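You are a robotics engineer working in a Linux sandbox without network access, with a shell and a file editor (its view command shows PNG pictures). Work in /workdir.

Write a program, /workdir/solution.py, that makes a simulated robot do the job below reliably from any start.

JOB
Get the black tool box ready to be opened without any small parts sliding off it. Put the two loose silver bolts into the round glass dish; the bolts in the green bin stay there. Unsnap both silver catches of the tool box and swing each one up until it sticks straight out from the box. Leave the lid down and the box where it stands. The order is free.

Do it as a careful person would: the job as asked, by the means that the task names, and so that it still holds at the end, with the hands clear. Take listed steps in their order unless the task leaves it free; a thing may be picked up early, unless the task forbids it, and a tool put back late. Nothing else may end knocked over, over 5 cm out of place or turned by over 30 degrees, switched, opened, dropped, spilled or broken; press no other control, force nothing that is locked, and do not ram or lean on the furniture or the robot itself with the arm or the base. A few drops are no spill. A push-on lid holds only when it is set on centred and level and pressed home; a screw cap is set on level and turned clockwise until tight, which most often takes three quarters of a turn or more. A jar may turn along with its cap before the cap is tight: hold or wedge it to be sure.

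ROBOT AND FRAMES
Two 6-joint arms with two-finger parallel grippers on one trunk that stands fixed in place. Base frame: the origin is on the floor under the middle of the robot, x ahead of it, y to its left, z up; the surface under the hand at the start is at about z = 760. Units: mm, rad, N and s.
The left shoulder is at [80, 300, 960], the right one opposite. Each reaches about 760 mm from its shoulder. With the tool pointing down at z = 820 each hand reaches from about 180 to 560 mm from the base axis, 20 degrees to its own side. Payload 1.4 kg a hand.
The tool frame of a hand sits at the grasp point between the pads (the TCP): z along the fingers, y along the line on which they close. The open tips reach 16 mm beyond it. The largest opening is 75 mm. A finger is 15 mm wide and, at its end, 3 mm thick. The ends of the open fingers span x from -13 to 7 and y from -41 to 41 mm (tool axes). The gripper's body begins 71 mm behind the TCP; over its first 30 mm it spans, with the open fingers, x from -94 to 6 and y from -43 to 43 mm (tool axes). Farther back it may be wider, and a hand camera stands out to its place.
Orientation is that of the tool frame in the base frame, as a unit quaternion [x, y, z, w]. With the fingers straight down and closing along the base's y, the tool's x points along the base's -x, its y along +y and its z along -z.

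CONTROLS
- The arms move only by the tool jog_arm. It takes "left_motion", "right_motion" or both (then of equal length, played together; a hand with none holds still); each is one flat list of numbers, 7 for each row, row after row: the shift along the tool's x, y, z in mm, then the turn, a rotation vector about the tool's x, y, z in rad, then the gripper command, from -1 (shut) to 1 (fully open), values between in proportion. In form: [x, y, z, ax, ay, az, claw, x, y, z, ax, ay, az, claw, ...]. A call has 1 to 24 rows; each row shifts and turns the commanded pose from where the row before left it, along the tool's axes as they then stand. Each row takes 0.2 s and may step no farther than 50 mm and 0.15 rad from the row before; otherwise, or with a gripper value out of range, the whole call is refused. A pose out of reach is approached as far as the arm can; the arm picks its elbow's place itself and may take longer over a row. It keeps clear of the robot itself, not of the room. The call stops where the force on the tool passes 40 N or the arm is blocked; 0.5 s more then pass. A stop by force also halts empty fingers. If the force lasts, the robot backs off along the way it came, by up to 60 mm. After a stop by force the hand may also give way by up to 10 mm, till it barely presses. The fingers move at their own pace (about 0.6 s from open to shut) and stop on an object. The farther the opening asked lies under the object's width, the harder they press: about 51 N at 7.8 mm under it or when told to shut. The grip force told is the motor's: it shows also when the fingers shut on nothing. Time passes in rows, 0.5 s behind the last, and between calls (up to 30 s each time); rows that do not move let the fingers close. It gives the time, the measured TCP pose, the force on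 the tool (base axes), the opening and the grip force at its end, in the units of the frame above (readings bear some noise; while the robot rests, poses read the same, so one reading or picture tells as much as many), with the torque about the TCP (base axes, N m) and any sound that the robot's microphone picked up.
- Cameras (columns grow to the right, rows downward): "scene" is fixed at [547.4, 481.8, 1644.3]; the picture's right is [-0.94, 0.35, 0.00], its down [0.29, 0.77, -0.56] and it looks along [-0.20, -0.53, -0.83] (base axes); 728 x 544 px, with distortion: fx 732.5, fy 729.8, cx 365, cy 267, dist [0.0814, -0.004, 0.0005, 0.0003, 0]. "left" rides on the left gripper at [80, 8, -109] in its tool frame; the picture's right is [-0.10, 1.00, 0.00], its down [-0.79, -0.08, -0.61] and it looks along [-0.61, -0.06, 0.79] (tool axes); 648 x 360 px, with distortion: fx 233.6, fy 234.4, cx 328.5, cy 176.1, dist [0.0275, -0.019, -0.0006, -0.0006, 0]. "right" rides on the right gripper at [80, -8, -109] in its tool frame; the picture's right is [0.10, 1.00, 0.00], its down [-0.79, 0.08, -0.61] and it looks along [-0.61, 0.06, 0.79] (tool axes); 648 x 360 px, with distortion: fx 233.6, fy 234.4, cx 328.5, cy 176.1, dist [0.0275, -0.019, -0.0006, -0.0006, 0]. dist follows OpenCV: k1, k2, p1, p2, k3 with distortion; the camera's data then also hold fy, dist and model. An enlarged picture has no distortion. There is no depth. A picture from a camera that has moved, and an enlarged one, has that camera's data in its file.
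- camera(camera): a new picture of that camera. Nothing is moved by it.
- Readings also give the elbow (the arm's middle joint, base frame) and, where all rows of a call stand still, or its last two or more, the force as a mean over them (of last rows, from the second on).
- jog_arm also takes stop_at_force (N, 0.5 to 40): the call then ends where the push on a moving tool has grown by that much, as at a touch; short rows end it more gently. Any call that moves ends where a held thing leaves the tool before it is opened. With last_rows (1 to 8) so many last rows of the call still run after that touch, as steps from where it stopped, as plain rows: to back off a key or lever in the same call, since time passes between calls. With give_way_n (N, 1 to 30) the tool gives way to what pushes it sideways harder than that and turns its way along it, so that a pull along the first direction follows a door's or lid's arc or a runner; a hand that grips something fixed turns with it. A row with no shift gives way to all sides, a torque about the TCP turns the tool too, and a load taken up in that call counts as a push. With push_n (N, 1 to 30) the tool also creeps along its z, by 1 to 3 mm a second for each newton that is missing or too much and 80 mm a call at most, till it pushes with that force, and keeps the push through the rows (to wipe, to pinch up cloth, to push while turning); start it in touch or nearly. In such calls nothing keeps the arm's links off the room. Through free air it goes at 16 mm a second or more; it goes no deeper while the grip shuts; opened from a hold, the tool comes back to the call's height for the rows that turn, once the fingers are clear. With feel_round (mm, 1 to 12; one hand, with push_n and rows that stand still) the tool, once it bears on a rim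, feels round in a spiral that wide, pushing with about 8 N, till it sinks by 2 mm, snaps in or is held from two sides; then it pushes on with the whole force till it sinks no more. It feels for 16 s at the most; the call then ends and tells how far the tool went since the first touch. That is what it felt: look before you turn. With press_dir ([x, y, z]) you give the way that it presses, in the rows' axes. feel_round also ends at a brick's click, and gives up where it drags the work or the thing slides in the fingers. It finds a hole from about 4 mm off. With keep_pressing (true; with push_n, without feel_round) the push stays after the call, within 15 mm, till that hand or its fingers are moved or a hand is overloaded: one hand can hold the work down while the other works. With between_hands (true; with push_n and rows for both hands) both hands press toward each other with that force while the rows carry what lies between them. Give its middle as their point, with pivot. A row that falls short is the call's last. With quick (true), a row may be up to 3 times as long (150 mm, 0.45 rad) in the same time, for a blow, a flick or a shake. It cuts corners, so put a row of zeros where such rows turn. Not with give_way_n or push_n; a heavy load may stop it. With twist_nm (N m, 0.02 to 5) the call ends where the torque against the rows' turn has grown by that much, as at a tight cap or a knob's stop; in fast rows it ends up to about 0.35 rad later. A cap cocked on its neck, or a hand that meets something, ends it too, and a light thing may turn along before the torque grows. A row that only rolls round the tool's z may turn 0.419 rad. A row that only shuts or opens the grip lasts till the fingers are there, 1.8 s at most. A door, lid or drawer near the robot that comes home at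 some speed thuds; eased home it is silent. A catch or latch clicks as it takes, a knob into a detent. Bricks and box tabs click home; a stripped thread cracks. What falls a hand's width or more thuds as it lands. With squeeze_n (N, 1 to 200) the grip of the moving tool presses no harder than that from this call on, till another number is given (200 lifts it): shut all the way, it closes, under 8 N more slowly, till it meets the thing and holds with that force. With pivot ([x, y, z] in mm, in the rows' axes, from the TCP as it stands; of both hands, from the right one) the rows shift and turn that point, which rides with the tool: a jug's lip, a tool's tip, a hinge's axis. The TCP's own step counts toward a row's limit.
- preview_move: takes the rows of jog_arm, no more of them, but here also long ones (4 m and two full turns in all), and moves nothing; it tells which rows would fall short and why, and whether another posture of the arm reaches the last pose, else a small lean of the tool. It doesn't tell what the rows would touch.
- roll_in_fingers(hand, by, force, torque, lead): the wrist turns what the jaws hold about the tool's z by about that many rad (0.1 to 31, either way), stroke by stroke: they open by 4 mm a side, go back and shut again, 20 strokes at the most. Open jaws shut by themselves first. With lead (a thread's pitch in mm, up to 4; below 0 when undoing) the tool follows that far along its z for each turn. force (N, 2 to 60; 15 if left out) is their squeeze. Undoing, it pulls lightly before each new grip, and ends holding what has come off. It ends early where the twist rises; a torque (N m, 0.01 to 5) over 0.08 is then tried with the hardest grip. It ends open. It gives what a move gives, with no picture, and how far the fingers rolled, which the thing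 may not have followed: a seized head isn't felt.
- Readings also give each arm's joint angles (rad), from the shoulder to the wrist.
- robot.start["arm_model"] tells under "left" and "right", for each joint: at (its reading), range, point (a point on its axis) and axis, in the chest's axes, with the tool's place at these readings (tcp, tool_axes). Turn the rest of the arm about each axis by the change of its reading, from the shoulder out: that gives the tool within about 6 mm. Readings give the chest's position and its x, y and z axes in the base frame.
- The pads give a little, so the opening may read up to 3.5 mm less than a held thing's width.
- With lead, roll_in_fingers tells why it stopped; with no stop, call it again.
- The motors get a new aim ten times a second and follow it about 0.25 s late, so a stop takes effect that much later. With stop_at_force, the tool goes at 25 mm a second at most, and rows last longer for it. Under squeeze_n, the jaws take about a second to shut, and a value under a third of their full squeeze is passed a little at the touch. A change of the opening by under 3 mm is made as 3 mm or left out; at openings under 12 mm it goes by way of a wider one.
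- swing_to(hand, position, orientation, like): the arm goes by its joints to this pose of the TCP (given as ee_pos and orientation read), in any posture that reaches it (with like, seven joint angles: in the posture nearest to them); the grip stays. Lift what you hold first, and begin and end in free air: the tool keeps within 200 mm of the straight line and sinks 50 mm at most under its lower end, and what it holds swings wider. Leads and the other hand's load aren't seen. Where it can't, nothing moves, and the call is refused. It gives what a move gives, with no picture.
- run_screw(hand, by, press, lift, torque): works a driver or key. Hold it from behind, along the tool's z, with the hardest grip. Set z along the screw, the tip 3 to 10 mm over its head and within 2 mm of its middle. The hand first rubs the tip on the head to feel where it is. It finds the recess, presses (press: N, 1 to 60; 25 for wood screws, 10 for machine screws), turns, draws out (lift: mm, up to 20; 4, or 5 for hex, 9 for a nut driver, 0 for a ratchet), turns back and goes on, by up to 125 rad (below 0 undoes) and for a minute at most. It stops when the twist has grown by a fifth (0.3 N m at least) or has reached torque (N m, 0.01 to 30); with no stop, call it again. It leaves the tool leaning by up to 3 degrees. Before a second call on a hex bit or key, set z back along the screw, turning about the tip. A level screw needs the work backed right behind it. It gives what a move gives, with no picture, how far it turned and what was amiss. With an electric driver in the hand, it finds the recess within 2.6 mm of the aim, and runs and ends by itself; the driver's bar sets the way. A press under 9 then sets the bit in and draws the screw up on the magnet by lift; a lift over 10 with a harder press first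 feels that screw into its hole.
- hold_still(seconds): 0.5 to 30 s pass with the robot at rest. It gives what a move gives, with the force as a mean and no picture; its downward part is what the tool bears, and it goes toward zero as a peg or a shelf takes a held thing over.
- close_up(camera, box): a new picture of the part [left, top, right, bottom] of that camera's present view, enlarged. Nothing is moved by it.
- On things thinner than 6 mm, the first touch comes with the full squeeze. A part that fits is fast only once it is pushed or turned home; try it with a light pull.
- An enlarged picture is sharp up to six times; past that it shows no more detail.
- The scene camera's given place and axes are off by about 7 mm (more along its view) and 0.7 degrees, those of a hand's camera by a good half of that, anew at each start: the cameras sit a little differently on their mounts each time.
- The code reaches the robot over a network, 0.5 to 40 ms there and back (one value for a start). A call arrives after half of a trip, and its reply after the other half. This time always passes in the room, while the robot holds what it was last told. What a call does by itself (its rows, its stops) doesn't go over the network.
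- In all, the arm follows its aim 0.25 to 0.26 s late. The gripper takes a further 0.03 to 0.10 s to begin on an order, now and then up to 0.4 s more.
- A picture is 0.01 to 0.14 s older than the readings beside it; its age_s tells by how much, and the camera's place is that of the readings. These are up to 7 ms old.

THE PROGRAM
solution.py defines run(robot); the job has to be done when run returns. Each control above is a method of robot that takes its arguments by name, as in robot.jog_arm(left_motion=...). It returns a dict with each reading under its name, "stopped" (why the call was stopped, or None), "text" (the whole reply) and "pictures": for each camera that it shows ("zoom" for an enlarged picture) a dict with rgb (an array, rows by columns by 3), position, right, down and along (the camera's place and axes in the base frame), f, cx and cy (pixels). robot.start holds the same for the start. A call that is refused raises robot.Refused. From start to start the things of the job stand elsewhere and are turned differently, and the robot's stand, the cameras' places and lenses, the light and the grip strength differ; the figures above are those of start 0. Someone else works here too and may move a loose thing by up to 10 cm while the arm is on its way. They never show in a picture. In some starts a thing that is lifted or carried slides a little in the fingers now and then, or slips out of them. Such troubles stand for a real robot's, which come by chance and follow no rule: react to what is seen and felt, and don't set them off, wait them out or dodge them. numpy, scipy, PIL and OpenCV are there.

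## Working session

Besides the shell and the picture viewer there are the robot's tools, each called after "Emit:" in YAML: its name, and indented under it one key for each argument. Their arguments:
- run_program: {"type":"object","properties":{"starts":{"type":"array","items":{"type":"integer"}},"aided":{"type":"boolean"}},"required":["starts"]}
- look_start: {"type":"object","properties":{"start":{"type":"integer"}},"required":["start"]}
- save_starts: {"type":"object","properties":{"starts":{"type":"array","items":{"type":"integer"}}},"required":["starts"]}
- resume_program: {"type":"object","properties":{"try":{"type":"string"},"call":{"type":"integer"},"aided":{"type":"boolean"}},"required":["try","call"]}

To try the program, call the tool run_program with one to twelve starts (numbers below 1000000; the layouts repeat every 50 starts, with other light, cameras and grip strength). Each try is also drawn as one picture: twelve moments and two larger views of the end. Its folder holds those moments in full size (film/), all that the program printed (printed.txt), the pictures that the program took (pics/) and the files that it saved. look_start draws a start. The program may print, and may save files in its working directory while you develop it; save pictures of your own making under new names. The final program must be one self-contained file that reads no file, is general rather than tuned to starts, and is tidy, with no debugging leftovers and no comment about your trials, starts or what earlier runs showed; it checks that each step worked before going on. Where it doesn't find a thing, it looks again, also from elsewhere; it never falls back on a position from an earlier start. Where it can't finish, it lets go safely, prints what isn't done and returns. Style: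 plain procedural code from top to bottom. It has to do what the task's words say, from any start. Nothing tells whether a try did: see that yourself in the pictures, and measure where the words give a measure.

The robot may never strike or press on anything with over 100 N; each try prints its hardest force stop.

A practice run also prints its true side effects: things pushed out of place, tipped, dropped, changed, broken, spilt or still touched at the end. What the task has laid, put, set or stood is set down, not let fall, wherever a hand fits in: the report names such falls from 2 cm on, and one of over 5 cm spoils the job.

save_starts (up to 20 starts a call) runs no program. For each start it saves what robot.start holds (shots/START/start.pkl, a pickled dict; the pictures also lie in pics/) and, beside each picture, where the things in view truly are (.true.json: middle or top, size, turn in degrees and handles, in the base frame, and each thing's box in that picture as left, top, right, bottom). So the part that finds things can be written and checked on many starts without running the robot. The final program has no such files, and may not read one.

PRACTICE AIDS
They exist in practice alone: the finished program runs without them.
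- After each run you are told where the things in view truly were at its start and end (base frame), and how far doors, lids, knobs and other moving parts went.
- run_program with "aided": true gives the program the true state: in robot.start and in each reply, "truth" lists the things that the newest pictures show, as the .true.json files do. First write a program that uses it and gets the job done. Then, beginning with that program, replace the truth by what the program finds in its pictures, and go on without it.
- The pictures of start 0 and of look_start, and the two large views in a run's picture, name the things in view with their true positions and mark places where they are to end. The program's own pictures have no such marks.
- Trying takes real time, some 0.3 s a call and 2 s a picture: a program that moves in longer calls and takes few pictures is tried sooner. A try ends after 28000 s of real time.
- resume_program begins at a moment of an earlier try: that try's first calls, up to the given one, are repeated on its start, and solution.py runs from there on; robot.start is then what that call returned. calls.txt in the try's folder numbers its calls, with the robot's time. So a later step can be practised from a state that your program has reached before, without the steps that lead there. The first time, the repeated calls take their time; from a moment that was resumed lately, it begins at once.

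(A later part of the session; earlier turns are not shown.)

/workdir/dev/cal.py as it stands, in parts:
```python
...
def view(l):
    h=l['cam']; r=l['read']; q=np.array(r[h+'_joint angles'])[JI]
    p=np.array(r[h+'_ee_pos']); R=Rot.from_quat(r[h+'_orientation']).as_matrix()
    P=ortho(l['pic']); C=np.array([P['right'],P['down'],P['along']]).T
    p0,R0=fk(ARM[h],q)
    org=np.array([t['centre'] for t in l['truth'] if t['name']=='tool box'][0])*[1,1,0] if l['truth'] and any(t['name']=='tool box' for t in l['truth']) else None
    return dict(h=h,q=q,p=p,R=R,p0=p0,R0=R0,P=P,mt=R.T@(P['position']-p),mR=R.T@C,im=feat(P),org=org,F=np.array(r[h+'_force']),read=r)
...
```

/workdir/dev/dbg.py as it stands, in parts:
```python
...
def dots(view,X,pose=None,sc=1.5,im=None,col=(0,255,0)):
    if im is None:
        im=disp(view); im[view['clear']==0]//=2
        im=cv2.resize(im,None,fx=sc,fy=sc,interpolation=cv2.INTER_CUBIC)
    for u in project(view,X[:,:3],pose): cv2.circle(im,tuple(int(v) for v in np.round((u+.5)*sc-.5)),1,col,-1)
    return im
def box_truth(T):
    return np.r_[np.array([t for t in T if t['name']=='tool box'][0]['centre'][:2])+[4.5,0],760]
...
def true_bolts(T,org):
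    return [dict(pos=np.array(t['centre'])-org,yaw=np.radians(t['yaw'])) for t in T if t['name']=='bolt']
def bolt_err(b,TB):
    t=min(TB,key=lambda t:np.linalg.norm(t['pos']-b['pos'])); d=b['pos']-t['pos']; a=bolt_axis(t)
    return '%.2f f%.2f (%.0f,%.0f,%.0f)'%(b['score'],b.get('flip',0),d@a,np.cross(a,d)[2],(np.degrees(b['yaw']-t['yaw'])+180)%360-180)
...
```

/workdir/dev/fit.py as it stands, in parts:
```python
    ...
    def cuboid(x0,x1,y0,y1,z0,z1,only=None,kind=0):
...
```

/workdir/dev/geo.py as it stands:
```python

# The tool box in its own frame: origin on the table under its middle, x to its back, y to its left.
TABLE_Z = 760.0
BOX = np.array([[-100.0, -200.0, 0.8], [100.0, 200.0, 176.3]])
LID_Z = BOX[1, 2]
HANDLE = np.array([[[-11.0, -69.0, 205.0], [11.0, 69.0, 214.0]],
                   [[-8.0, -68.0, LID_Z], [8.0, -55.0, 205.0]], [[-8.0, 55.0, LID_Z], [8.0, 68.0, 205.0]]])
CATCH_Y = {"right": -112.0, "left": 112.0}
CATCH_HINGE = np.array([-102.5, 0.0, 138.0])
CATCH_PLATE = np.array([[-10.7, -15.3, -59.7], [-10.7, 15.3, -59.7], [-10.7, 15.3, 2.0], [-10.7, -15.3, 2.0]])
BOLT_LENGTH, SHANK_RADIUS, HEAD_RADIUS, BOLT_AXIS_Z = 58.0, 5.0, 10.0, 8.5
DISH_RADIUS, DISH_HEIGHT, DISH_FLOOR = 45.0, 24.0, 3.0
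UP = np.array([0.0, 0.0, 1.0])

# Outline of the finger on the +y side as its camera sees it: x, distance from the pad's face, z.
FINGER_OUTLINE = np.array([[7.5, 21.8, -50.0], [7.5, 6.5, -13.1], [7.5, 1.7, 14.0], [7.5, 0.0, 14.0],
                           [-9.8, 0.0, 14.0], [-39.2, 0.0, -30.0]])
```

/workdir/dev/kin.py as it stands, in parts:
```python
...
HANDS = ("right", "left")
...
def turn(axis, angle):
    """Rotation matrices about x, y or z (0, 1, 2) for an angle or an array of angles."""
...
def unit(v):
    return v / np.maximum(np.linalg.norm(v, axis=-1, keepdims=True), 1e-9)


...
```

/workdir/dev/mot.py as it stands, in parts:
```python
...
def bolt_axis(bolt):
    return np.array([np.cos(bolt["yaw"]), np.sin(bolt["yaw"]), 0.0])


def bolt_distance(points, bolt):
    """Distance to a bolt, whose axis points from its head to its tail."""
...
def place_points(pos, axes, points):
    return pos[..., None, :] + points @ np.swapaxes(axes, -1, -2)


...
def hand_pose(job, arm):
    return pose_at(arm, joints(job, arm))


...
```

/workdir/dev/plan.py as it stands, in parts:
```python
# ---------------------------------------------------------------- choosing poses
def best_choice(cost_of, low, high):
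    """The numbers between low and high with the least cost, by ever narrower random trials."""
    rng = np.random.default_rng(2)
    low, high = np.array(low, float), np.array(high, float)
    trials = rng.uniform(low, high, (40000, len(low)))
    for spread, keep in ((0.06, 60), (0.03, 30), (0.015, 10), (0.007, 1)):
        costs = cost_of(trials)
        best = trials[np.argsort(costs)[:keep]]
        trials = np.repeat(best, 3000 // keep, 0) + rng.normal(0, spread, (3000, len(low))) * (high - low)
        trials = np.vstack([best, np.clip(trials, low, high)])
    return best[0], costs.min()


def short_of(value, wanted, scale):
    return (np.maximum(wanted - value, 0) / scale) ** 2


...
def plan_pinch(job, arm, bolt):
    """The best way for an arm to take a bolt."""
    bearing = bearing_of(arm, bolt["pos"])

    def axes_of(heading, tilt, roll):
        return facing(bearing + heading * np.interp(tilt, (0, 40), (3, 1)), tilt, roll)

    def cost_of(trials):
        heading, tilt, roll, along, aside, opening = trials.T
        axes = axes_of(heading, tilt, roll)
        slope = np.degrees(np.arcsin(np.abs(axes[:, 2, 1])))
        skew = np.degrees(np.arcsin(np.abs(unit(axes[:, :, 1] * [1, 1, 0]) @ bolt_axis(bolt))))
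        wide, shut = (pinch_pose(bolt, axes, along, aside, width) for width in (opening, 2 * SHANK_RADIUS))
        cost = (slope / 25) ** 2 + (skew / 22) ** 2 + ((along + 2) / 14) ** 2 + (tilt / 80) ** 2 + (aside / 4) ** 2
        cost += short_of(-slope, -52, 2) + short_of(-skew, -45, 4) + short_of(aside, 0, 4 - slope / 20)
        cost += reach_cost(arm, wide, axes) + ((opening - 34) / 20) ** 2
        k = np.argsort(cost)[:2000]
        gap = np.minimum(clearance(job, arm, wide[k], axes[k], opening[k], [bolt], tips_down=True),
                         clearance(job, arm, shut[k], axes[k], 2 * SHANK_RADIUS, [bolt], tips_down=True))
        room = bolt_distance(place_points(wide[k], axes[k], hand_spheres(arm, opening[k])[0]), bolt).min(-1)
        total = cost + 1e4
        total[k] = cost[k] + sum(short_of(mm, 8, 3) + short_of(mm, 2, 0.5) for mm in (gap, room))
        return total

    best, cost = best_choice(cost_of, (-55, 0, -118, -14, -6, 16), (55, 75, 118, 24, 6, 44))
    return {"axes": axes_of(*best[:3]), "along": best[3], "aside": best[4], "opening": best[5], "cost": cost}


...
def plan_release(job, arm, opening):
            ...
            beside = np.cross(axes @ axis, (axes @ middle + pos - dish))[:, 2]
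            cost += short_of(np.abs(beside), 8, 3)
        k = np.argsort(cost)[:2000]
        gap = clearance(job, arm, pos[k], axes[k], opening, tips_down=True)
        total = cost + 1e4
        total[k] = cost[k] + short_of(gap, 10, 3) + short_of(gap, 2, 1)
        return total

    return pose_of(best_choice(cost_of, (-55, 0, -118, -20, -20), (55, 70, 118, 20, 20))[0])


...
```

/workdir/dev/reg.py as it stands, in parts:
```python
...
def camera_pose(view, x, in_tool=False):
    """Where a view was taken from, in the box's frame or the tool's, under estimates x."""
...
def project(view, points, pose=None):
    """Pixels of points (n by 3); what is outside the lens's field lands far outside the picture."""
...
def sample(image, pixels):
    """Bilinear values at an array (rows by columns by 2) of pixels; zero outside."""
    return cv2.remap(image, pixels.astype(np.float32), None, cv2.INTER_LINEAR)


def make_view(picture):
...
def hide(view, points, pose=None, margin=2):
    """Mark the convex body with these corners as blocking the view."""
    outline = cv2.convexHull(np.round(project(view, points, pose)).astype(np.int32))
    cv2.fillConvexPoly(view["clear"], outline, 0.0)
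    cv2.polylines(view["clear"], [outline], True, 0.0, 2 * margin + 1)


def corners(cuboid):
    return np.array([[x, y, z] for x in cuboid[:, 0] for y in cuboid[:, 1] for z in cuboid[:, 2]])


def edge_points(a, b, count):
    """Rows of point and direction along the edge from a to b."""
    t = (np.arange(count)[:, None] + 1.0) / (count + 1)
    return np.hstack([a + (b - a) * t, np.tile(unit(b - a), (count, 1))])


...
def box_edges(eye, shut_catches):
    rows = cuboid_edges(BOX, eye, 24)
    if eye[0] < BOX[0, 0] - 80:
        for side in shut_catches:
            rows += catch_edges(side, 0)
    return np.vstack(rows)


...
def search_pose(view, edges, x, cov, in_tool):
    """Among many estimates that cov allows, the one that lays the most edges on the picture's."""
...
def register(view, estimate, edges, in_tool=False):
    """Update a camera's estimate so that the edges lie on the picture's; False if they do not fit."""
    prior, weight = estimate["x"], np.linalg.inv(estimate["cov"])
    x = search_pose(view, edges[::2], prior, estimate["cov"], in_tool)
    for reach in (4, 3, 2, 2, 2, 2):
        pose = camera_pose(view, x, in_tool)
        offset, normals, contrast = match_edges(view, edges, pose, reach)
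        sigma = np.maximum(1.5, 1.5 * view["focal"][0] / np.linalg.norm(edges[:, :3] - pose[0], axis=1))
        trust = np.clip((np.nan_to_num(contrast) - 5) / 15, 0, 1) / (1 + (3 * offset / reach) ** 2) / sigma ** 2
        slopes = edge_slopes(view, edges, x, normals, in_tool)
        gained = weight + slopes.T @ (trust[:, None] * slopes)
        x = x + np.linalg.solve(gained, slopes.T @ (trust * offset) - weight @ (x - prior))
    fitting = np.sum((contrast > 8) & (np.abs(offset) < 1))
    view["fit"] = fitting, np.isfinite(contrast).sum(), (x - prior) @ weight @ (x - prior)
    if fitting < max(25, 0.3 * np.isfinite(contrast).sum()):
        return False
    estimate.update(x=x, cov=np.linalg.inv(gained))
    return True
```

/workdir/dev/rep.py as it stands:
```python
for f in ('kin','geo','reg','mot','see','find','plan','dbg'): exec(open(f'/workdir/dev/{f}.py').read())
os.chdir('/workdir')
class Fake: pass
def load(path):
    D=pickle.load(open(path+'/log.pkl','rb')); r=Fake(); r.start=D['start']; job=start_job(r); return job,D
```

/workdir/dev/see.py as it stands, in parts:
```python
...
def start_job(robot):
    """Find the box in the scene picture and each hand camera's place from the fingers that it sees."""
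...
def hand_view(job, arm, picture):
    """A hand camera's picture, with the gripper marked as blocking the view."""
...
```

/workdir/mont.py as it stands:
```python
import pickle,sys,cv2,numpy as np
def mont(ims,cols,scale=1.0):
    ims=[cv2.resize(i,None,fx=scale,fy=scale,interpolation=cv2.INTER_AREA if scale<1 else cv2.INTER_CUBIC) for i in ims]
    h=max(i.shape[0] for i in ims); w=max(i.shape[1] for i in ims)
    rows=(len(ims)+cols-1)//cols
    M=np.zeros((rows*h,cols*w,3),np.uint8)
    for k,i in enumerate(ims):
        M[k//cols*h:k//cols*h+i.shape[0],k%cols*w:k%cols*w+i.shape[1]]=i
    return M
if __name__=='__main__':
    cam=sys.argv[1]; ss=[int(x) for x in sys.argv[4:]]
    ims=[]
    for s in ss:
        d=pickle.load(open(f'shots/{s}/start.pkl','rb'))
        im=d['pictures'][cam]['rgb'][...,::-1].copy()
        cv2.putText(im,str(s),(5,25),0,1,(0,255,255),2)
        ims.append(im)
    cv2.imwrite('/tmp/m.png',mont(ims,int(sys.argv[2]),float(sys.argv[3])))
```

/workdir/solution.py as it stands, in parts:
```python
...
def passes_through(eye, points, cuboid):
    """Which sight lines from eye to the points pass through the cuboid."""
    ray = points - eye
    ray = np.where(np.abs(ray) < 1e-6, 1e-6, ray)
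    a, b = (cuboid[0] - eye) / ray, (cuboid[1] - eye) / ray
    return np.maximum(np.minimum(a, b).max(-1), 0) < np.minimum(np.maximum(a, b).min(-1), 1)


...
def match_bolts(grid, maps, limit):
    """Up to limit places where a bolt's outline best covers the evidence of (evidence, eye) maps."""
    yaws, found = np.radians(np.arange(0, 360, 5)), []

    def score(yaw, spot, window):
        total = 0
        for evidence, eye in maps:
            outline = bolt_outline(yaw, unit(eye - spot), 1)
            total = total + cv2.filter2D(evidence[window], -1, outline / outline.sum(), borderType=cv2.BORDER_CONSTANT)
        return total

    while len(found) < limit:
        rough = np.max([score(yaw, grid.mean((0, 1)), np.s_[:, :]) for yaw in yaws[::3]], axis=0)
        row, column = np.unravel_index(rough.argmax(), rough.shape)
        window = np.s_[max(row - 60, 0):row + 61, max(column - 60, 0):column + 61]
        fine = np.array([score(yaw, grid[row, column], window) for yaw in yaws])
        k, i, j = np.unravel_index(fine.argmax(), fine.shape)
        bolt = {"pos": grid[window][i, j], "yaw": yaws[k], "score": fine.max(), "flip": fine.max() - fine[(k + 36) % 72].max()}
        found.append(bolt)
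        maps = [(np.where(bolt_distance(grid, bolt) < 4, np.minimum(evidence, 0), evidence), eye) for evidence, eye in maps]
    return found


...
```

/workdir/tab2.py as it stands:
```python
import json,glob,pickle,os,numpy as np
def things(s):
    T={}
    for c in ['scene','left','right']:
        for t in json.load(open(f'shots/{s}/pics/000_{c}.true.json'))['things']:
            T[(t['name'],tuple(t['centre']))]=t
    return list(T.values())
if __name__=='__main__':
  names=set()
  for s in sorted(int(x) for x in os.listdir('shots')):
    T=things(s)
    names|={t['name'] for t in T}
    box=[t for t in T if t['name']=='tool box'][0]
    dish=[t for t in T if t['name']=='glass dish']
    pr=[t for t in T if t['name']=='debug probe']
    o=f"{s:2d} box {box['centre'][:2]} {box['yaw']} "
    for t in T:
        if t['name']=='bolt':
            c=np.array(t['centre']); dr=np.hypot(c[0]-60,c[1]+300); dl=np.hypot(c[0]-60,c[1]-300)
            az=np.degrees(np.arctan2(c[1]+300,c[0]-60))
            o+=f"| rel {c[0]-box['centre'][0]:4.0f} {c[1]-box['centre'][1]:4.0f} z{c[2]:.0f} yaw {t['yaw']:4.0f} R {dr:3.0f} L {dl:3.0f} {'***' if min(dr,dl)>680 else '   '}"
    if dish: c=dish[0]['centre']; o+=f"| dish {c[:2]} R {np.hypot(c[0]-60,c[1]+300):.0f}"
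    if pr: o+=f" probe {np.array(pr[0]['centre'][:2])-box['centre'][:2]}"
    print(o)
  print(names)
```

View /workdir/runs/015_start19/film.png

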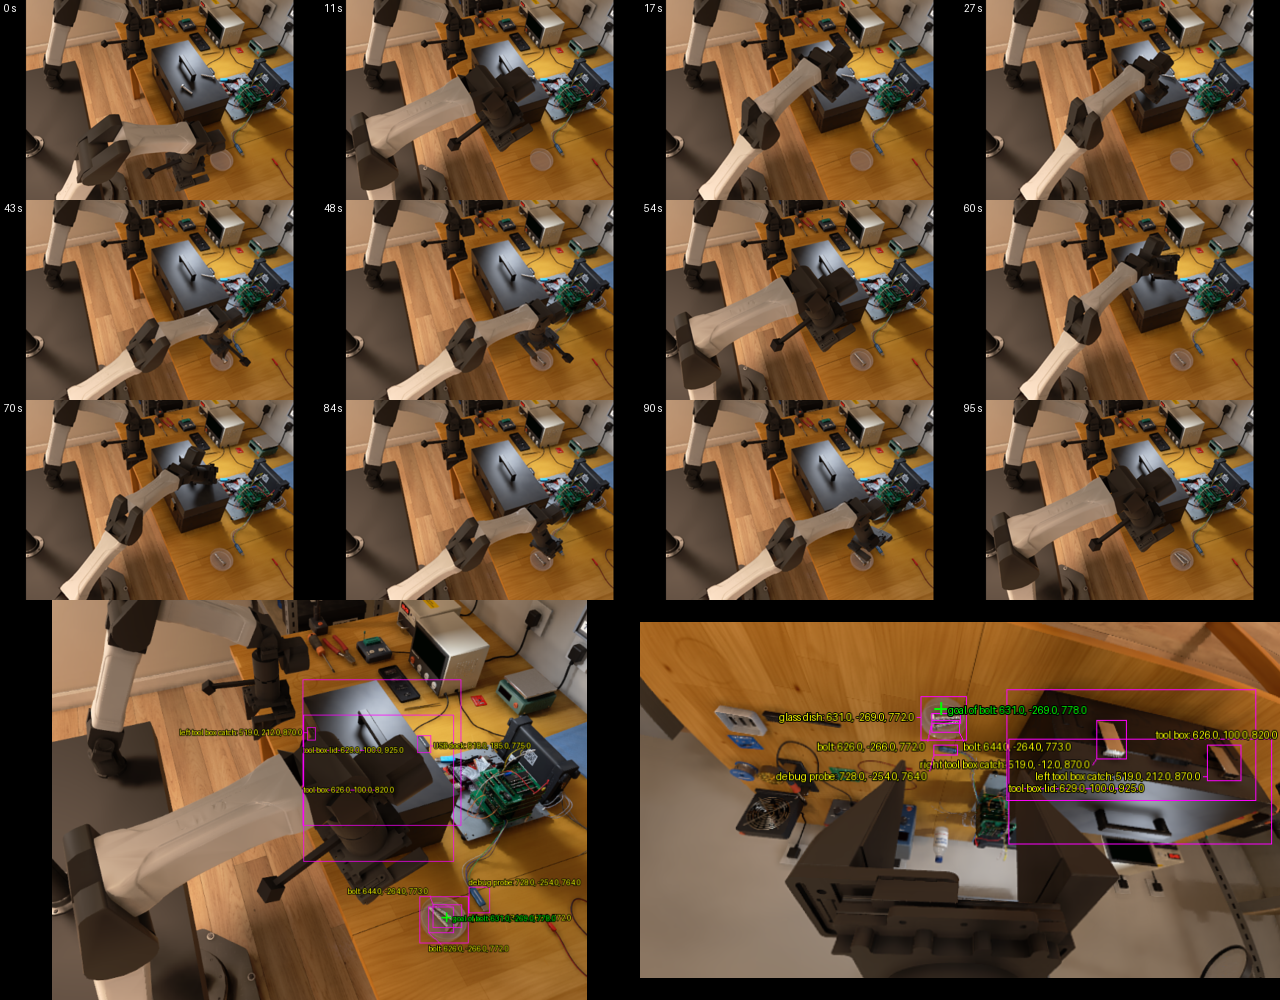

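```bash
cd /workdir; cat > /tmp/v1.py <<'E'
import pickle,sys,cv2,numpy as np
sys.path.insert(0,'/workdir')
from mont import mont
D=pickle.load(open(sys.argv[1]+'/log.pkl','rb')); tags=sys.argv[2].split(',')
ims=[]
for i,l in enumerate(D['log']):
    if l['tag'] in tags:
        im=l['pic']['rgb'][...,::-1].copy(); cv2.putText(im,'%d %s'%(i,l['tag']),(5,20),0,.7,(0,255,255),2); ims.append(im)
cv2.imwrite('/tmp/m.png',mont(ims,int(sys.argv[3]),float(sys.argv[4])))
E
python3 /tmp/v1.py runs/015_start19 H,N,lift,over,put,off 3 0.75
```

```text
(no output)
```

View /tmp/m.png

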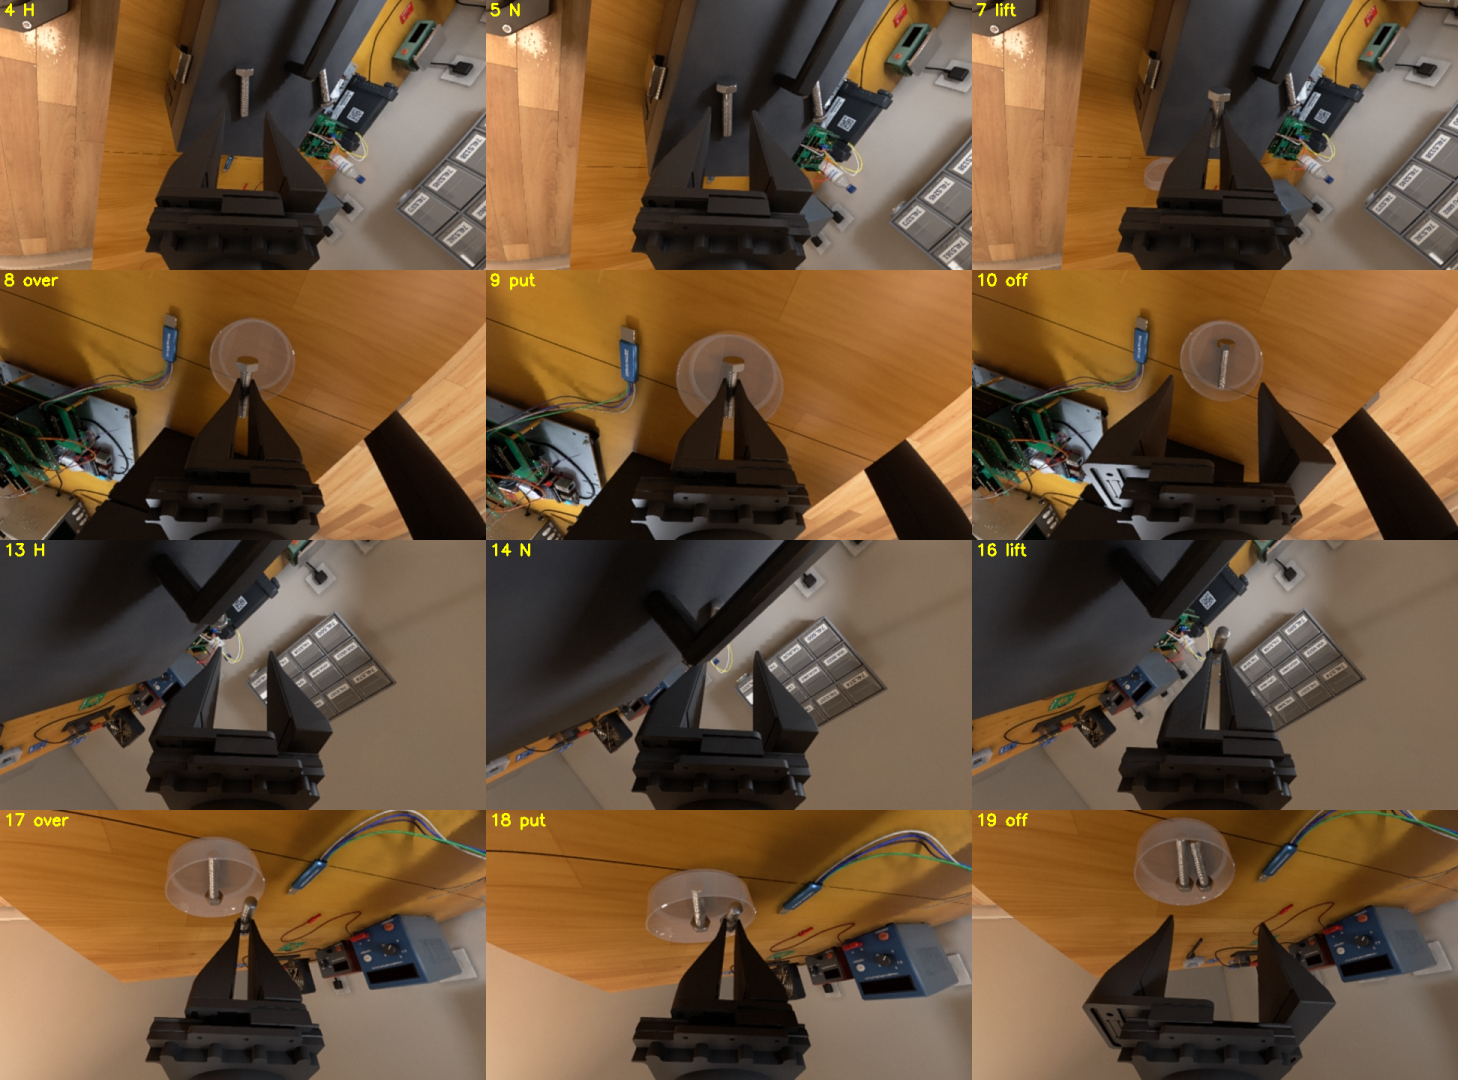

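```bash
cd /workdir; cat > /tmp/t10.py <<'E'
exec(open('/workdir/dev/rep.py').read())
Z=pickle.load(open('/tmp/zooms.pkl','rb')); ims=[]
for v in Z:
    for b in v['TB']:
        a,c=np.meshgrid(np.arange(-40,40,.33),np.arange(-20,20,.33)); ax=bolt_axis(b)
        G=b['pos']+a[...,None]*ax+c[...,None]*np.cross(UP,ax)
        im=sample(v['image'],project(v,G.reshape(-1,3)).reshape(*a.shape,2)); im=np.clip(im**2/256,0,255).astype(np.uint8)[...,::-1].copy()
        for s in(-29,29):
            for t in (-5,5): cv2.circle(im,(int((s+40)/.33),int((t+20)/.33)),1,(0,255,0),-1)
        ims.append(im)
cv2.imwrite('/tmp/m.png',mont(ims,5,1))
for path in sorted(glob.glob('runs/015_*')):
    job,D=load(path); org=box_truth(D['start']['truth']); arm=job['right']
    for l in D['log']:
        if l['cam']=='scene': continue
        job['reading']=l['read']; v=hand_view(job,arm,l['pic'])
        arm['cov']=arm['cov']+np.diag(np.r_[.3,.3,0,0,[.0015]*6,[0]*6]**2)
        try: ok=register(v,arm,box_edges(camera_pose(v,arm['x'])[0],HANDS))
        except Exception: ok=None
        p,a=hand_pose(job,arm)
        if l['tag'] in('lift','over','put','shut','down'):
            B=[(np.array(t['centre'])-org-p)@a for t in l['truth'] if t['name']=='bolt']
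            print(path[5:],l['tag'],ok,v.get('fit',[0,0])[:2],min(B,key=np.linalg.norm).round(1))
E
python3 /tmp/t10.py 2>&1 | grep -v Warn
```

```text
015_start19 down True (np.int64(39), np.int64(53)) [-6.4 -4.  17. ]
015_start19 lift True (np.int64(27), np.int64(62)) [-5.  -4.5 12.3]
015_start19 over False (np.int64(0), np.int64(12)) [-8.  -5.9  9.6]
015_start19 put False (np.int64(0), np.int64(0)) [-7.9 -6.7  9.6]
015_start19 down False (np.int64(5), np.int64(10)) [  9.8 -10.4  19.9]
015_start19 lift False (np.int64(22), np.int64(28)) [ 6.6 -1.6 16.9]
015_start19 over False (np.int64(0), np.int64(0)) [ 7.7  3.6 14.4]
015_start19 put None [0, 0] [ 6.8  4.3 14. ]
015_start2 down True (np.int64(37), np.int64(42)) [-4.7  3.3 16.8]
015_start2 lift True (np.int64(43), np.int64(46)) [-4.5 -2.  15.4]
015_start2 over None [0, 0] [ 0.9  0.  12. ]
015_start4 down True (np.int64(32), np.int64(42)) [ 0.8  4.  16. ]
015_start4 lift True (np.int64(34), np.int64(49)) [-0.7  1.8 14.1]
015_start4 over True (np.int64(38), np.int64(40)) [-1.9  2.8 16.3]
015_start4 put True (np.int64(33), np.int64(33)) [-1.   2.3 17.1]
015_start4 down True (np.int64(57), np.int64(76)) [-1.9 -1.2 11. ]
015_start4 lift True (np.int64(79), np.int64(92)) [0.5 0.7 9.8]
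015_start4 over True (np.int64(40), np.int64(46)) [-0.7  2.5 12.2]
015_start4 put True (np.int64(28), np.int64(33)) [-1.3  0.1 11.5]
```

View /tmp/m.png

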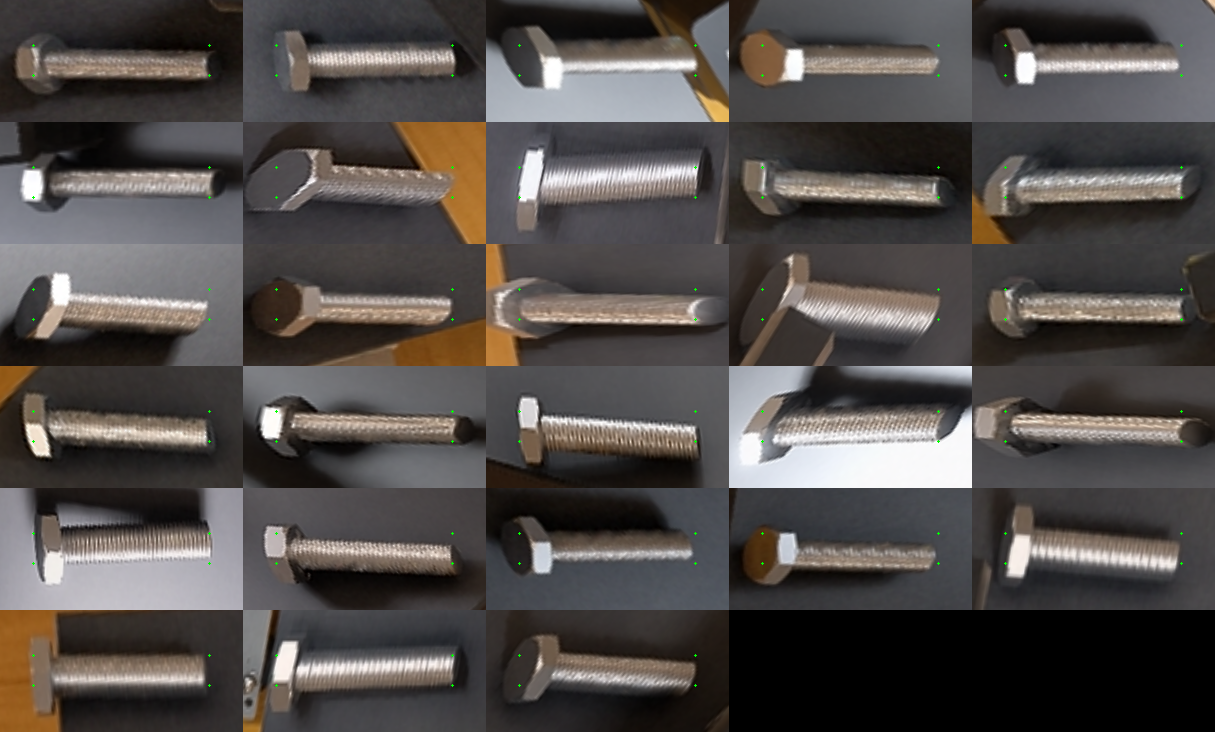

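```bash
cd /workdir; sed -i 's/BOLT_AXIS_Z = 58.0, 5.0, 10.0, 8.5/BOLT_AXIS_Z = 58.0, 5.0, 10.0, 7.0/; s/DISH_FLOOR = 45.0, 24.0, 3.0/DISH_FLOOR = 45.0, 24.0, 4.0/' dev/geo.py
python3 - <<'E'
s=open('/workdir/dev/reg.py').read()
s=s.replace('''    x = search_pose(view, edges[::2], prior, estimate["cov"], in_tool)
''','''    view["fit"] = 0, 0, 0
    if np.sum(np.abs(project(view, edges[:, :3], camera_pose(view, prior, in_tool)) - view["centre"]).max(1) < 400) < 25:
        return False
    x = search_pose(view, edges[::2], prior, estimate["cov"], in_tool)
''')
s=s.replace('''    return cv2.remap(image, pixels.astype(np.float32), None, cv2.INTER_LINEAR)''','''    return cv2.remap(image, pixels.astype(np.float32), None, cv2.INTER_LINEAR)''')
open('/workdir/dev/reg.py','w').write(s)
s=open('/workdir/dev/plan.py').read()
a=s.index('def best_choice'); b=s.index('def short_of')
s=s[:a]+s[b:]
s=s.replace('(55, 75, 118, 24, 6, 44))','(55, 75, 118, 24, 6, 44), 40000)').replace('(55, 70, 118, 20, 20))','(55, 70, 118, 20, 20), 40000)')
open('/workdir/dev/plan.py','w').write(s)
open('/workdir/dev/kin.py','a').write('''def best_choice(cost_of, low, high, count):
    """The numbers between low and high with the least cost, by ever narrower random trials."""
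    rng = np.random.default_rng(2)
    low, high = np.array(low, float), np.array(high, float)
    trials = rng.uniform(low, high, (count, len(low)))
    for spread, keep in ((0.06, 50), (0.03, 25), (0.015, 10), (0.007, 1)):
        costs = cost_of(trials)
        best = trials[np.argsort(costs)[:keep]]
        trials = np.repeat(best, count // 20 // keep + 4, 0)
        trials = np.vstack([best, np.clip(trials + rng.normal(0, spread, trials.shape) * (high - low), low, high)])
    return best[0], costs.min()


''')
E
cat > dev/find.py <<'E'


# ---------------------------------------------------------------- finding bolts and the dish
def floor_plan(area, height, step):
    """A grid of points (rows along y, columns along x) over area = (x0, y0, x1, y1)."""
    x, y = np.meshgrid(np.arange(area[0], area[2] + 1.0, step), np.arange(area[1], area[3] + 1.0, step))
    return np.stack([x, y, np.full_like(x, height)], axis=-1)


def passes_through(eye, points, cuboid):
    """Which sight lines from eye to the points pass through the cuboid."""
    ray = points - eye
    ray = np.where(np.abs(ray) < 1e-6, 1e-6, ray)
    a, b = (cuboid[0] - eye) / ray, (cuboid[1] - eye) / ray
    return np.maximum(np.minimum(a, b).max(-1), 0) < np.minimum(np.maximum(a, b).min(-1), 1)


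def open_to(view, height):
    """The pixels that show the level surface at height, which is the lid or the table."""
    mask = dict(view, clear=view["clear"].copy())
    for part in HANDLE + [[-1.5], [1.5]] if height > BOX[1, 2] - 10 else [BOX + [[-3], [3]]]:
        low, high = part[:, 1]
        for y in np.linspace(low, high, 11)[:-1]:
            piece = corners(np.array([[part[0, 0], y, part[0, 2]], [part[1, 0], y + (high - low) / 10, part[1, 2]]]))
            if np.all((piece - view["pose"][0]) @ view["pose"][1][:, 2] > 5):
                hide(mask, piece, margin=1)
    return mask["clear"]


def pixel_rays(view):
    """The direction of every pixel's sight line in the box's frame."""
    rows, columns = view["clear"].shape
    flat = (np.dstack(np.meshgrid(np.arange(columns), np.arange(rows))) - view["centre"]) / view["focal"]
    r2 = (flat ** 2).sum(2, keepdims=True)
    return np.dstack([flat / (1 + r2 * (view["dist"][0] + view["dist"][1] * r2)), np.ones((rows, columns))]) @ view["pose"][1].T


def lid_mask(view):
    """The pixels that show the top of the lid, and those that nothing standing in front of it covers."""
    eye, rays = view["pose"][0], pixel_rays(view)
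    depth = (LID_Z - eye[2]) / np.minimum(rays[..., 2], -1e-6)
    on_lid = np.all(np.abs(eye[:2] + depth[..., None] * rays[..., :2]) < BOX[1, :2] - 3, axis=-1)
    clear = view["clear"] > 0
    for part in HANDLE + [[-1.5], [1.5]]:
        clear &= ~passes_through(eye, eye + 2000 * rays, part)
    return on_lid & clear, clear


def disc(radius):
    return cv2.getStructuringElement(cv2.MORPH_ELLIPSE, (2 * max(1, int(round(radius))) + 1,) * 2)


def masked_blur(values, mask, sigma):
    weight = mask.astype(np.float32)
    return cv2.GaussianBlur(values * weight, (0, 0), sigma) / np.maximum(cv2.GaussianBlur(weight, (0, 0), sigma), 1e-3)


def metal_evidence(view, mask, scale):
    """From -1 to 1, how much a pixel looks like a bolt: streaked or bright, where lid and shadows are smooth."""
    grey = cv2.GaussianBlur(view["image"].mean(2), (0, 0), 0.6)
    kernel = disc(2 * scale)
    streaks = cv2.morphologyEx(grey, cv2.MORPH_CLOSE, kernel) - cv2.morphologyEx(grey, cv2.MORPH_OPEN, kernel)
    level = max(8.0, 3 * np.median(streaks[mask]))
    filled = np.where(mask, grey, masked_blur(grey, mask, 12 * scale))
    ground = cv2.medianBlur(np.uint8(np.clip(filled, 0, 255)), 2 * min(int(22 * scale), 100) + 1)
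    evidence = np.maximum(1.5 * np.log(streaks / level + 1e-3), np.minimum((grey - ground) / 15 - 1, 0.6))
    return (np.clip(evidence, -1, 1) * mask).astype(np.float32)


def bolt_turn(yaw):
    """The axes of a lying bolt, which rests on its head and on the end of its shank."""
    return turn(2, yaw) @ turn(1, 0.07)


def bolt_model(eye):
    """For an eye in the bolt's frame: its visible edges, and weighted points on and around its shank."""
    side = unit(np.cross([1, 0, 0], eye))
    rows = [edge_points(np.array([-22, 0, 0]) + r * side, np.array([30, 0, 0]) + r * side, 14) for r in (-5, 5)]
    angles = np.arange(7) * np.pi / 3
    hexagon = HEAD_RADIUS * np.column_stack([0 * angles, np.cos(angles), np.sin(angles)])
    facing_eye = [(a + b) @ (eye - (a + b) / 2) > 0 for a, b in zip(hexagon[:-1], hexagon[1:])]
    for k in range(6):
        if facing_eye[k] or facing_eye[k - 1]:
            rows.append(edge_points(hexagon[k] + [-29, 0, 0], hexagon[k] + [-22, 0, 0], 2))
        for x, end_seen in ((-29, eye[0] < -29), (-22, eye[0] > -22)):
            if facing_eye[k] or end_seen:
                rows.append(edge_points(hexagon[k] + [x, 0, 0], hexagon[k + 1] + [x, 0, 0], 2))
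        if facing_eye[k] or eye[0] > 29:
            rows.append(edge_points(0.55 * hexagon[k] + [29, 0, 0], 0.55 * hexagon[k + 1] + [29, 0, 0], 1))
    edges = np.vstack(rows)
    spots = [(x, r, 1.0) for x in range(-20, 29, 4) for r in (-2.5, 0, 2.5)]
    spots += [(x, r, -0.5) for x in range(-8, 29, 4) for r in (-9, 9)] + [(38, r, -1.0) for r in (-3, 0, 3)]
    spots = np.array([(x, *(r * side[1:]), weight) for x, r, weight in spots])
    edges = edges[~passes_through(eye, edges[:, :3], np.array([[-28.5, -7, -7], [-22.5, 7, 7]]))]
    return edges, spots


def edge_fit(view, clear, pos, axes, edges, level):
    """From 0 to 1, how much contrast lies across a model's edges at each of many poses."""
    pixels = project(view, place_points(pos, axes, edges[:, :3]).reshape(-1, 3)).reshape(len(pos), -1, 2)
    ahead = project(view, place_points(pos, axes, edges[:, :3] + edges[:, 3:]).reshape(-1, 3)).reshape(pixels.shape)
    along = unit(ahead - pixels)
    across = along @ [[0, 1], [-1, 0]]
    step, drift = (np.linalg.norm(sample(view["smooth"], pixels + d) - sample(view["smooth"], pixels - d), axis=-1)
                   for d in (across, along))
    contrast = np.maximum(step - drift, 0)
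    seen = sample(clear, pixels) > 0.99
    return np.where(seen, contrast / (contrast + level), 0.15).mean(1)


def fit_bolt(view, clear, evidence, spot, yaw):
    """The bolt that best fits the picture near a spot, with its head at either end."""
    fits = []
    for heading in (yaw, yaw + np.pi):
        edges, spots = bolt_model((view["pose"][0] - spot) @ bolt_turn(heading))

        def pose_of(trials):
            return spot + trials[..., :2] @ turn(2, heading).T[:2], bolt_turn(heading + trials[..., 2])

        def cost_of(trials):
            pos, axes = pose_of(trials)
            pixels = project(view, place_points(pos, axes, spots[:, :3]).reshape(-1, 3)).reshape(len(pos), -1, 2)
            cover = sample(evidence, pixels) @ spots[:, 3] / np.abs(spots[:, 3]).sum()
            return -edge_fit(view, clear, pos, axes, edges, 20) - 0.4 * cover

        best, cost = best_choice(cost_of, (-20, -6, -0.25), (12, 6, 0.25), 6000)
        fits.append({"pos": pose_of(best)[0], "yaw": heading + best[2], "score": -cost})
    best = max(fits, key=lambda bolt: bolt["score"])
    best["flip"] = abs(fits[0]["score"] - fits[1]["score"])
    return best


def match_bolts(view, clear, evidence, area, height, limit):
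    """Up to limit bolts in an area, the likeliest first."""
    grid = floor_plan(area, height + BOLT_AXIS_Z, 1.0)
    plan = sample(evidence, project(view, grid.reshape(-1, 3)).reshape(*grid.shape[:2], 2))
    yaws, strokes, found = np.radians(np.arange(0, 180, 7.5)), [], []
    offsets = floor_plan((-27, -27, 27, 27), 0, 1.0)
    for yaw in yaws:
        stroke = np.all(np.abs(offsets @ turn(2, yaw))[..., :2] <= [26, 3.5], axis=-1)
        strokes.append(np.float32(stroke / stroke.sum()))
    while len(found) < limit:
        scores = np.array([cv2.filter2D(plan, -1, stroke, borderType=cv2.BORDER_CONSTANT) for stroke in strokes])
        k, row, column = np.unravel_index(scores.argmax(), scores.shape)
        if scores.max() < 0.12:
            break
        bolt = fit_bolt(view, clear, evidence, grid[row, column], yaws[k])
        bolt["rough"] = scores.max()
        found.append(bolt)
        for taken in (bolt, {"pos": grid[row, column], "yaw": yaws[k]}):
            plan = np.where(bolt_distance(grid, taken) < 4, np.minimum(plan, 0), plan)
    return sorted(found, key=lambda bolt: -bolt["score"])


def bolts_on_lid(view, area=(-115, -215, 115, 215), limit=4):
    on_lid, clear = lid_mask(view)
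    if on_lid.sum() < 500:
        return []
    middle = np.r_[np.add(area[:2], area[2:]) / 2, LID_Z]
    scale = view["focal"][0] / np.linalg.norm(middle - view["pose"][0])
    view["smooth"] = cv2.GaussianBlur(view["image"], (0, 0), max(0.6, 0.35 * scale))
    view["evidence"] = evidence = metal_evidence(view, on_lid, scale)
    return match_bolts(view, np.float32(clear), evidence, area, LID_Z, limit)
E
cat > /tmp/t6.py <<'E'
exec(open('/workdir/dev/rep.py').read())
Z=pickle.load(open('/tmp/zooms.pkl','rb')); ims=[]
for v in Z:
    t=time.time(); B=bolts_on_lid(v)
    print(v['path'][5:],['%.2f '%b['rough']+bolt_err(b,v['TB']) for b in B],'%.1f'%(time.time()-t))
    ims.append(cv2.resize(cv2.cvtColor((v['evidence']*127+128).astype(np.uint8),cv2.COLOR_GRAY2BGR),(280,300),interpolation=cv2.INTER_AREA))
cv2.imwrite('/tmp/m.png',mont(ims,5,1))
E
python3 /tmp/t6.py
```

```text
013_start0 ['0.85 0.91 f0.05 (0,1,0)', '0.77 0.88 f0.18 (1,1,1)'] 1.1
013_start22 ['0.47 0.78 f0.30 (-0,-0,1)', '0.22 0.62 f0.18 (0,-1,0)', '0.40 0.43 f0.01 (-37,106,-124)'] 1.4
014_start104 ['0.72 0.90 f0.16 (1,0,1)', '0.57 0.83 f0.30 (-1,-0,2)'] 1.0
014_start109 ['0.71 0.96 f0.36 (1,-1,0)', '0.88 0.82 f0.14 (1,0,2)'] 1.0
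014_start118 ['0.98 0.96 f0.07 (-1,1,1)', '0.80 0.89 f0.11 (0,1,1)'] 1.1
014_start12 ['0.83 0.99 f0.31 (-0,1,1)', '0.78 0.85 f0.27 (-1,1,-1)', '0.15 0.29 f0.05 (-29,29,2)'] 1.4
014_start139 ['0.84 0.88 f0.13 (-2,2,1)', '0.69 0.66 f0.18 (0,-0,2)'] 1.0
014_start28 ['0.85 0.99 f0.17 (-1,-0,1)', '0.93 0.93 f0.06 (1,1,1)'] 1.1
014_start51 ['0.86 0.87 f0.22 (2,1,2)', '0.95 0.86 f0.19 (1,2,0)', '0.59 0.51 f0.02 (-50,20,-146)'] 1.4
014_start53 ['0.91 0.83 f0.06 (3,0,-178)', '0.89 0.82 f0.12 (0,1,2)'] 1.0
014_start58 ['0.76 0.84 f0.13 (0,2,0)', '0.63 0.80 f0.16 (1,0,3)', '0.19 0.38 f0.02 (-64,43,-84)', '0.17 0.33 f0.04 (-42,-6,78)'] 1.7
014_start65 ['0.75 0.91 f0.32 (-1,2,0)', '0.39 0.76 f0.32 (-1,-0,1)', '0.55 0.50 f0.04 (57,153,67)', '0.23 0.49 f0.03 (40,116,-117)'] 1.8
014_start7 ['0.85 0.98 f0.28 (-0,-0,1)', '0.72 0.87 f0.18 (-1,2,-5)', '0.17 0.85 f0.14 (-0,-2,-4)'] 1.5
014_start87 ['0.84 0.98 f0.25 (0,-0,0)', '0.84 0.93 f0.15 (-0,1,1)'] 1.0
```

View /tmp/m.png

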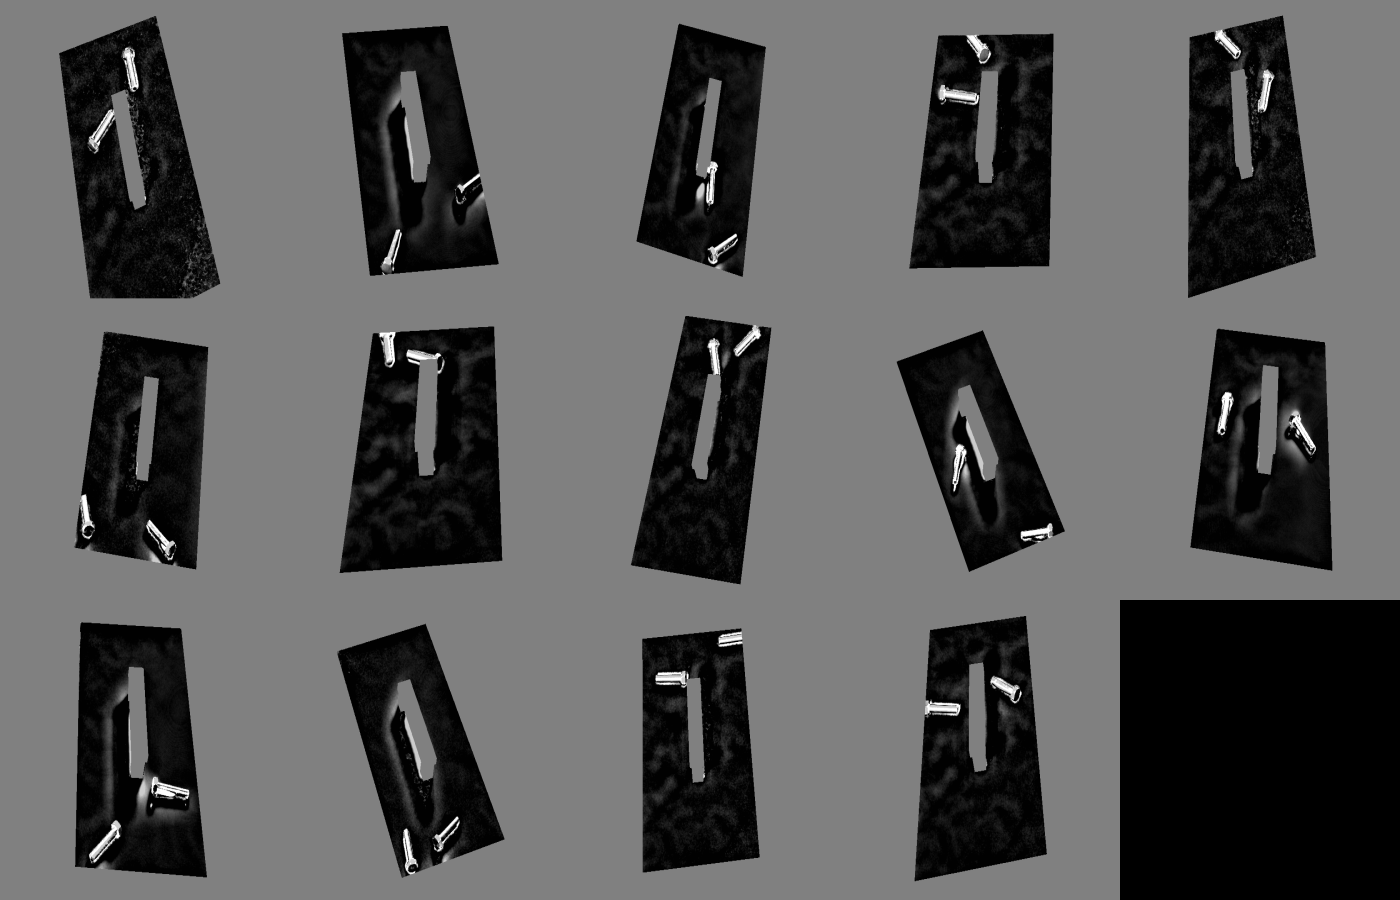

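```bash
cd /workdir; python3 - <<'E'
s=open('/workdir/dev/find.py').read()
s=s.replace('''    evidence = np.maximum(1.5 * np.log(streaks / level + 1e-3), np.minimum((grey - ground) / 15 - 1, 0.6))
''','''    evidence = np.maximum(1.5 * np.log(streaks / level + 1e-3), -1) + np.clip((grey - ground) / 30 - 0.3, 0, 0.7)
''')
s=s.replace('''        found.append(bolt)
        for taken''','''        found.append(bolt)
        for taken''')
s=s.replace('''    return sorted(found, key=lambda bolt: -bolt["score"])
''','''    found.sort(key=lambda bolt: -bolt["score"])
    return [bolt for k, bolt in enumerate(found) if all(bolt_distance(bolt["pos"], b) > 3 for b in found[:k])]
''')
a=s.index('def open_to'); b=s.index('def pixel_rays'); s=s[:a]+s[b:]
open('/workdir/dev/find.py','w').write(s)
E
cat >> dev/dbg.py <<'E'
def draw_bolt(view,b,im,sc,col=(0,255,0)):
    E,S=bolt_model((view['pose'][0]-b['pos'])@bolt_turn(b['yaw']))
    return dots(view,b['pos']+E[:,:3]@bolt_turn(b['yaw']).T,sc=sc,im=im,col=col)
def crop_at(view,im,p,sc,r=90):
    u=((project(view,p[None])[0]+.5)*sc).astype(int); im=cv2.copyMakeBorder(im,r,r,r,r,cv2.BORDER_CONSTANT); u=np.clip(u,0,np.array(im.shape[1::-1])-2*r)
    return im[u[1]:u[1]+2*r,u[0]:u[0]+2*r].copy()
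E
cat > /tmp/t11.py <<'E'
exec(open('/workdir/dev/rep.py').read())
from tab2 import things
if not os.path.exists('/tmp/starts.pkl'):
    S=[]
    for s in range(40):
        r=Fake(); r.start=pickle.load(open(f'shots/{s}/start.pkl','rb')); job=start_job(r); v=make_view(r.start['pictures']['scene']); v['pose']=camera_pose(v,job['scene']['x'])
        T=things(s); v['org']=box_truth(T); v['TB']=true_bolts(T,v['org']); v['T']=T; v['path']='shot %d'%s; v['image']=v['image'].astype(np.float16); S.append(v)
    pickle.dump(S,open('/tmp/starts.pkl','wb'))
ims=[]
for name in('zooms','starts'):
  V=pickle.load(open(f'/tmp/{name}.pkl','rb')); tr=[]; fa=[]
  for v in V:
    v['image']=v['image'].astype(np.float32); B=bolts_on_lid(v); hit=[]
    for b in B:
        t=min(v['TB'],key=lambda t:np.linalg.norm(t['pos']-b['pos'])); d=np.linalg.norm((t['pos']-b['pos'])[:2]); dy=abs((np.degrees(b['yaw']-t['yaw'])+180)%360-180)
        (tr if d<15 else fa).append(b['score'])
        if d<15: hit.append(t)
        if (d<15 and (d>4 or dy>7 or b['score']<.6)) or (d>=15 and b['score']>.45):
            print(v['path'],bolt_err(b,v['TB'])); sc=1.5 if name=='zooms' else 3
            im=draw_bolt(v,b,None,sc); ims.append(crop_at(v,im,b['pos'],sc))
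    if len(hit)!=2: print(v['path'],'hits',len(hit))
  print(name,np.sort(tr)[:8],np.sort(fa)[-8:])
cv2.imwrite('/tmp/m.png',mont(ims[:35],7,1))
E
python3 /tmp/t11.py
```

```text
runs/014_start53 0.82 f0.06 (4,0,-178)
zooms [0.61 0.61 0.68 0.7  0.73 0.73 0.73 0.74] [0.36 0.36]
shot 1 0.60 f0.02 (-1,-3,5)
shot 2 hits 1
shot 3 0.72 f0.02 (7,0,-178)
shot 3 hits 1
shot 5 hits 1
shot 6 0.79 f0.02 (-4,2,2)
shot 8 hits 0
shot 9 hits 1
shot 11 0.72 f0.01 (-6,0,-177)
shot 12 hits 1
shot 13 hits 1
shot 14 hits 0
shot 16 0.72 f0.07 (-6,0,-0)
shot 16 0.67 f0.16 (5,-1,2)
shot 17 0.70 f0.10 (-10,2,172)
shot 17 hits 1
shot 18 0.85 f0.03 (-5,2,0)
shot 18 0.81 f0.04 (-6,2,3)
shot 19 hits 1
shot 21 hits 1
shot 22 hits 0
shot 23 hits 1
shot 24 0.59 f0.09 (2,-0,3)
shot 25 hits 0
shot 26 hits 1
shot 27 hits 0
shot 28 0.76 f0.04 (-6,-0,-1)
shot 29 hits 1
shot 30 0.70 f0.20 (4,3,1)
shot 30 0.65 f0.07 (3,6,-174)
shot 31 0.71 f0.04 (5,-1,-177)
shot 31 0.69 f0.02 (-8,-1,179)
shot 32 hits 1
shot 33 0.71 f0.01 (-4,2,1)
shot 34 hits 0
shot 38 0.72 f0.04 (-8,0,3)
shot 38 0.68 f0.05 (-3,3,-2)
shot 39 hits 1
starts [0.59 0.6  0.62 0.65 0.65 0.66 0.66 0.67] [0.34]
```

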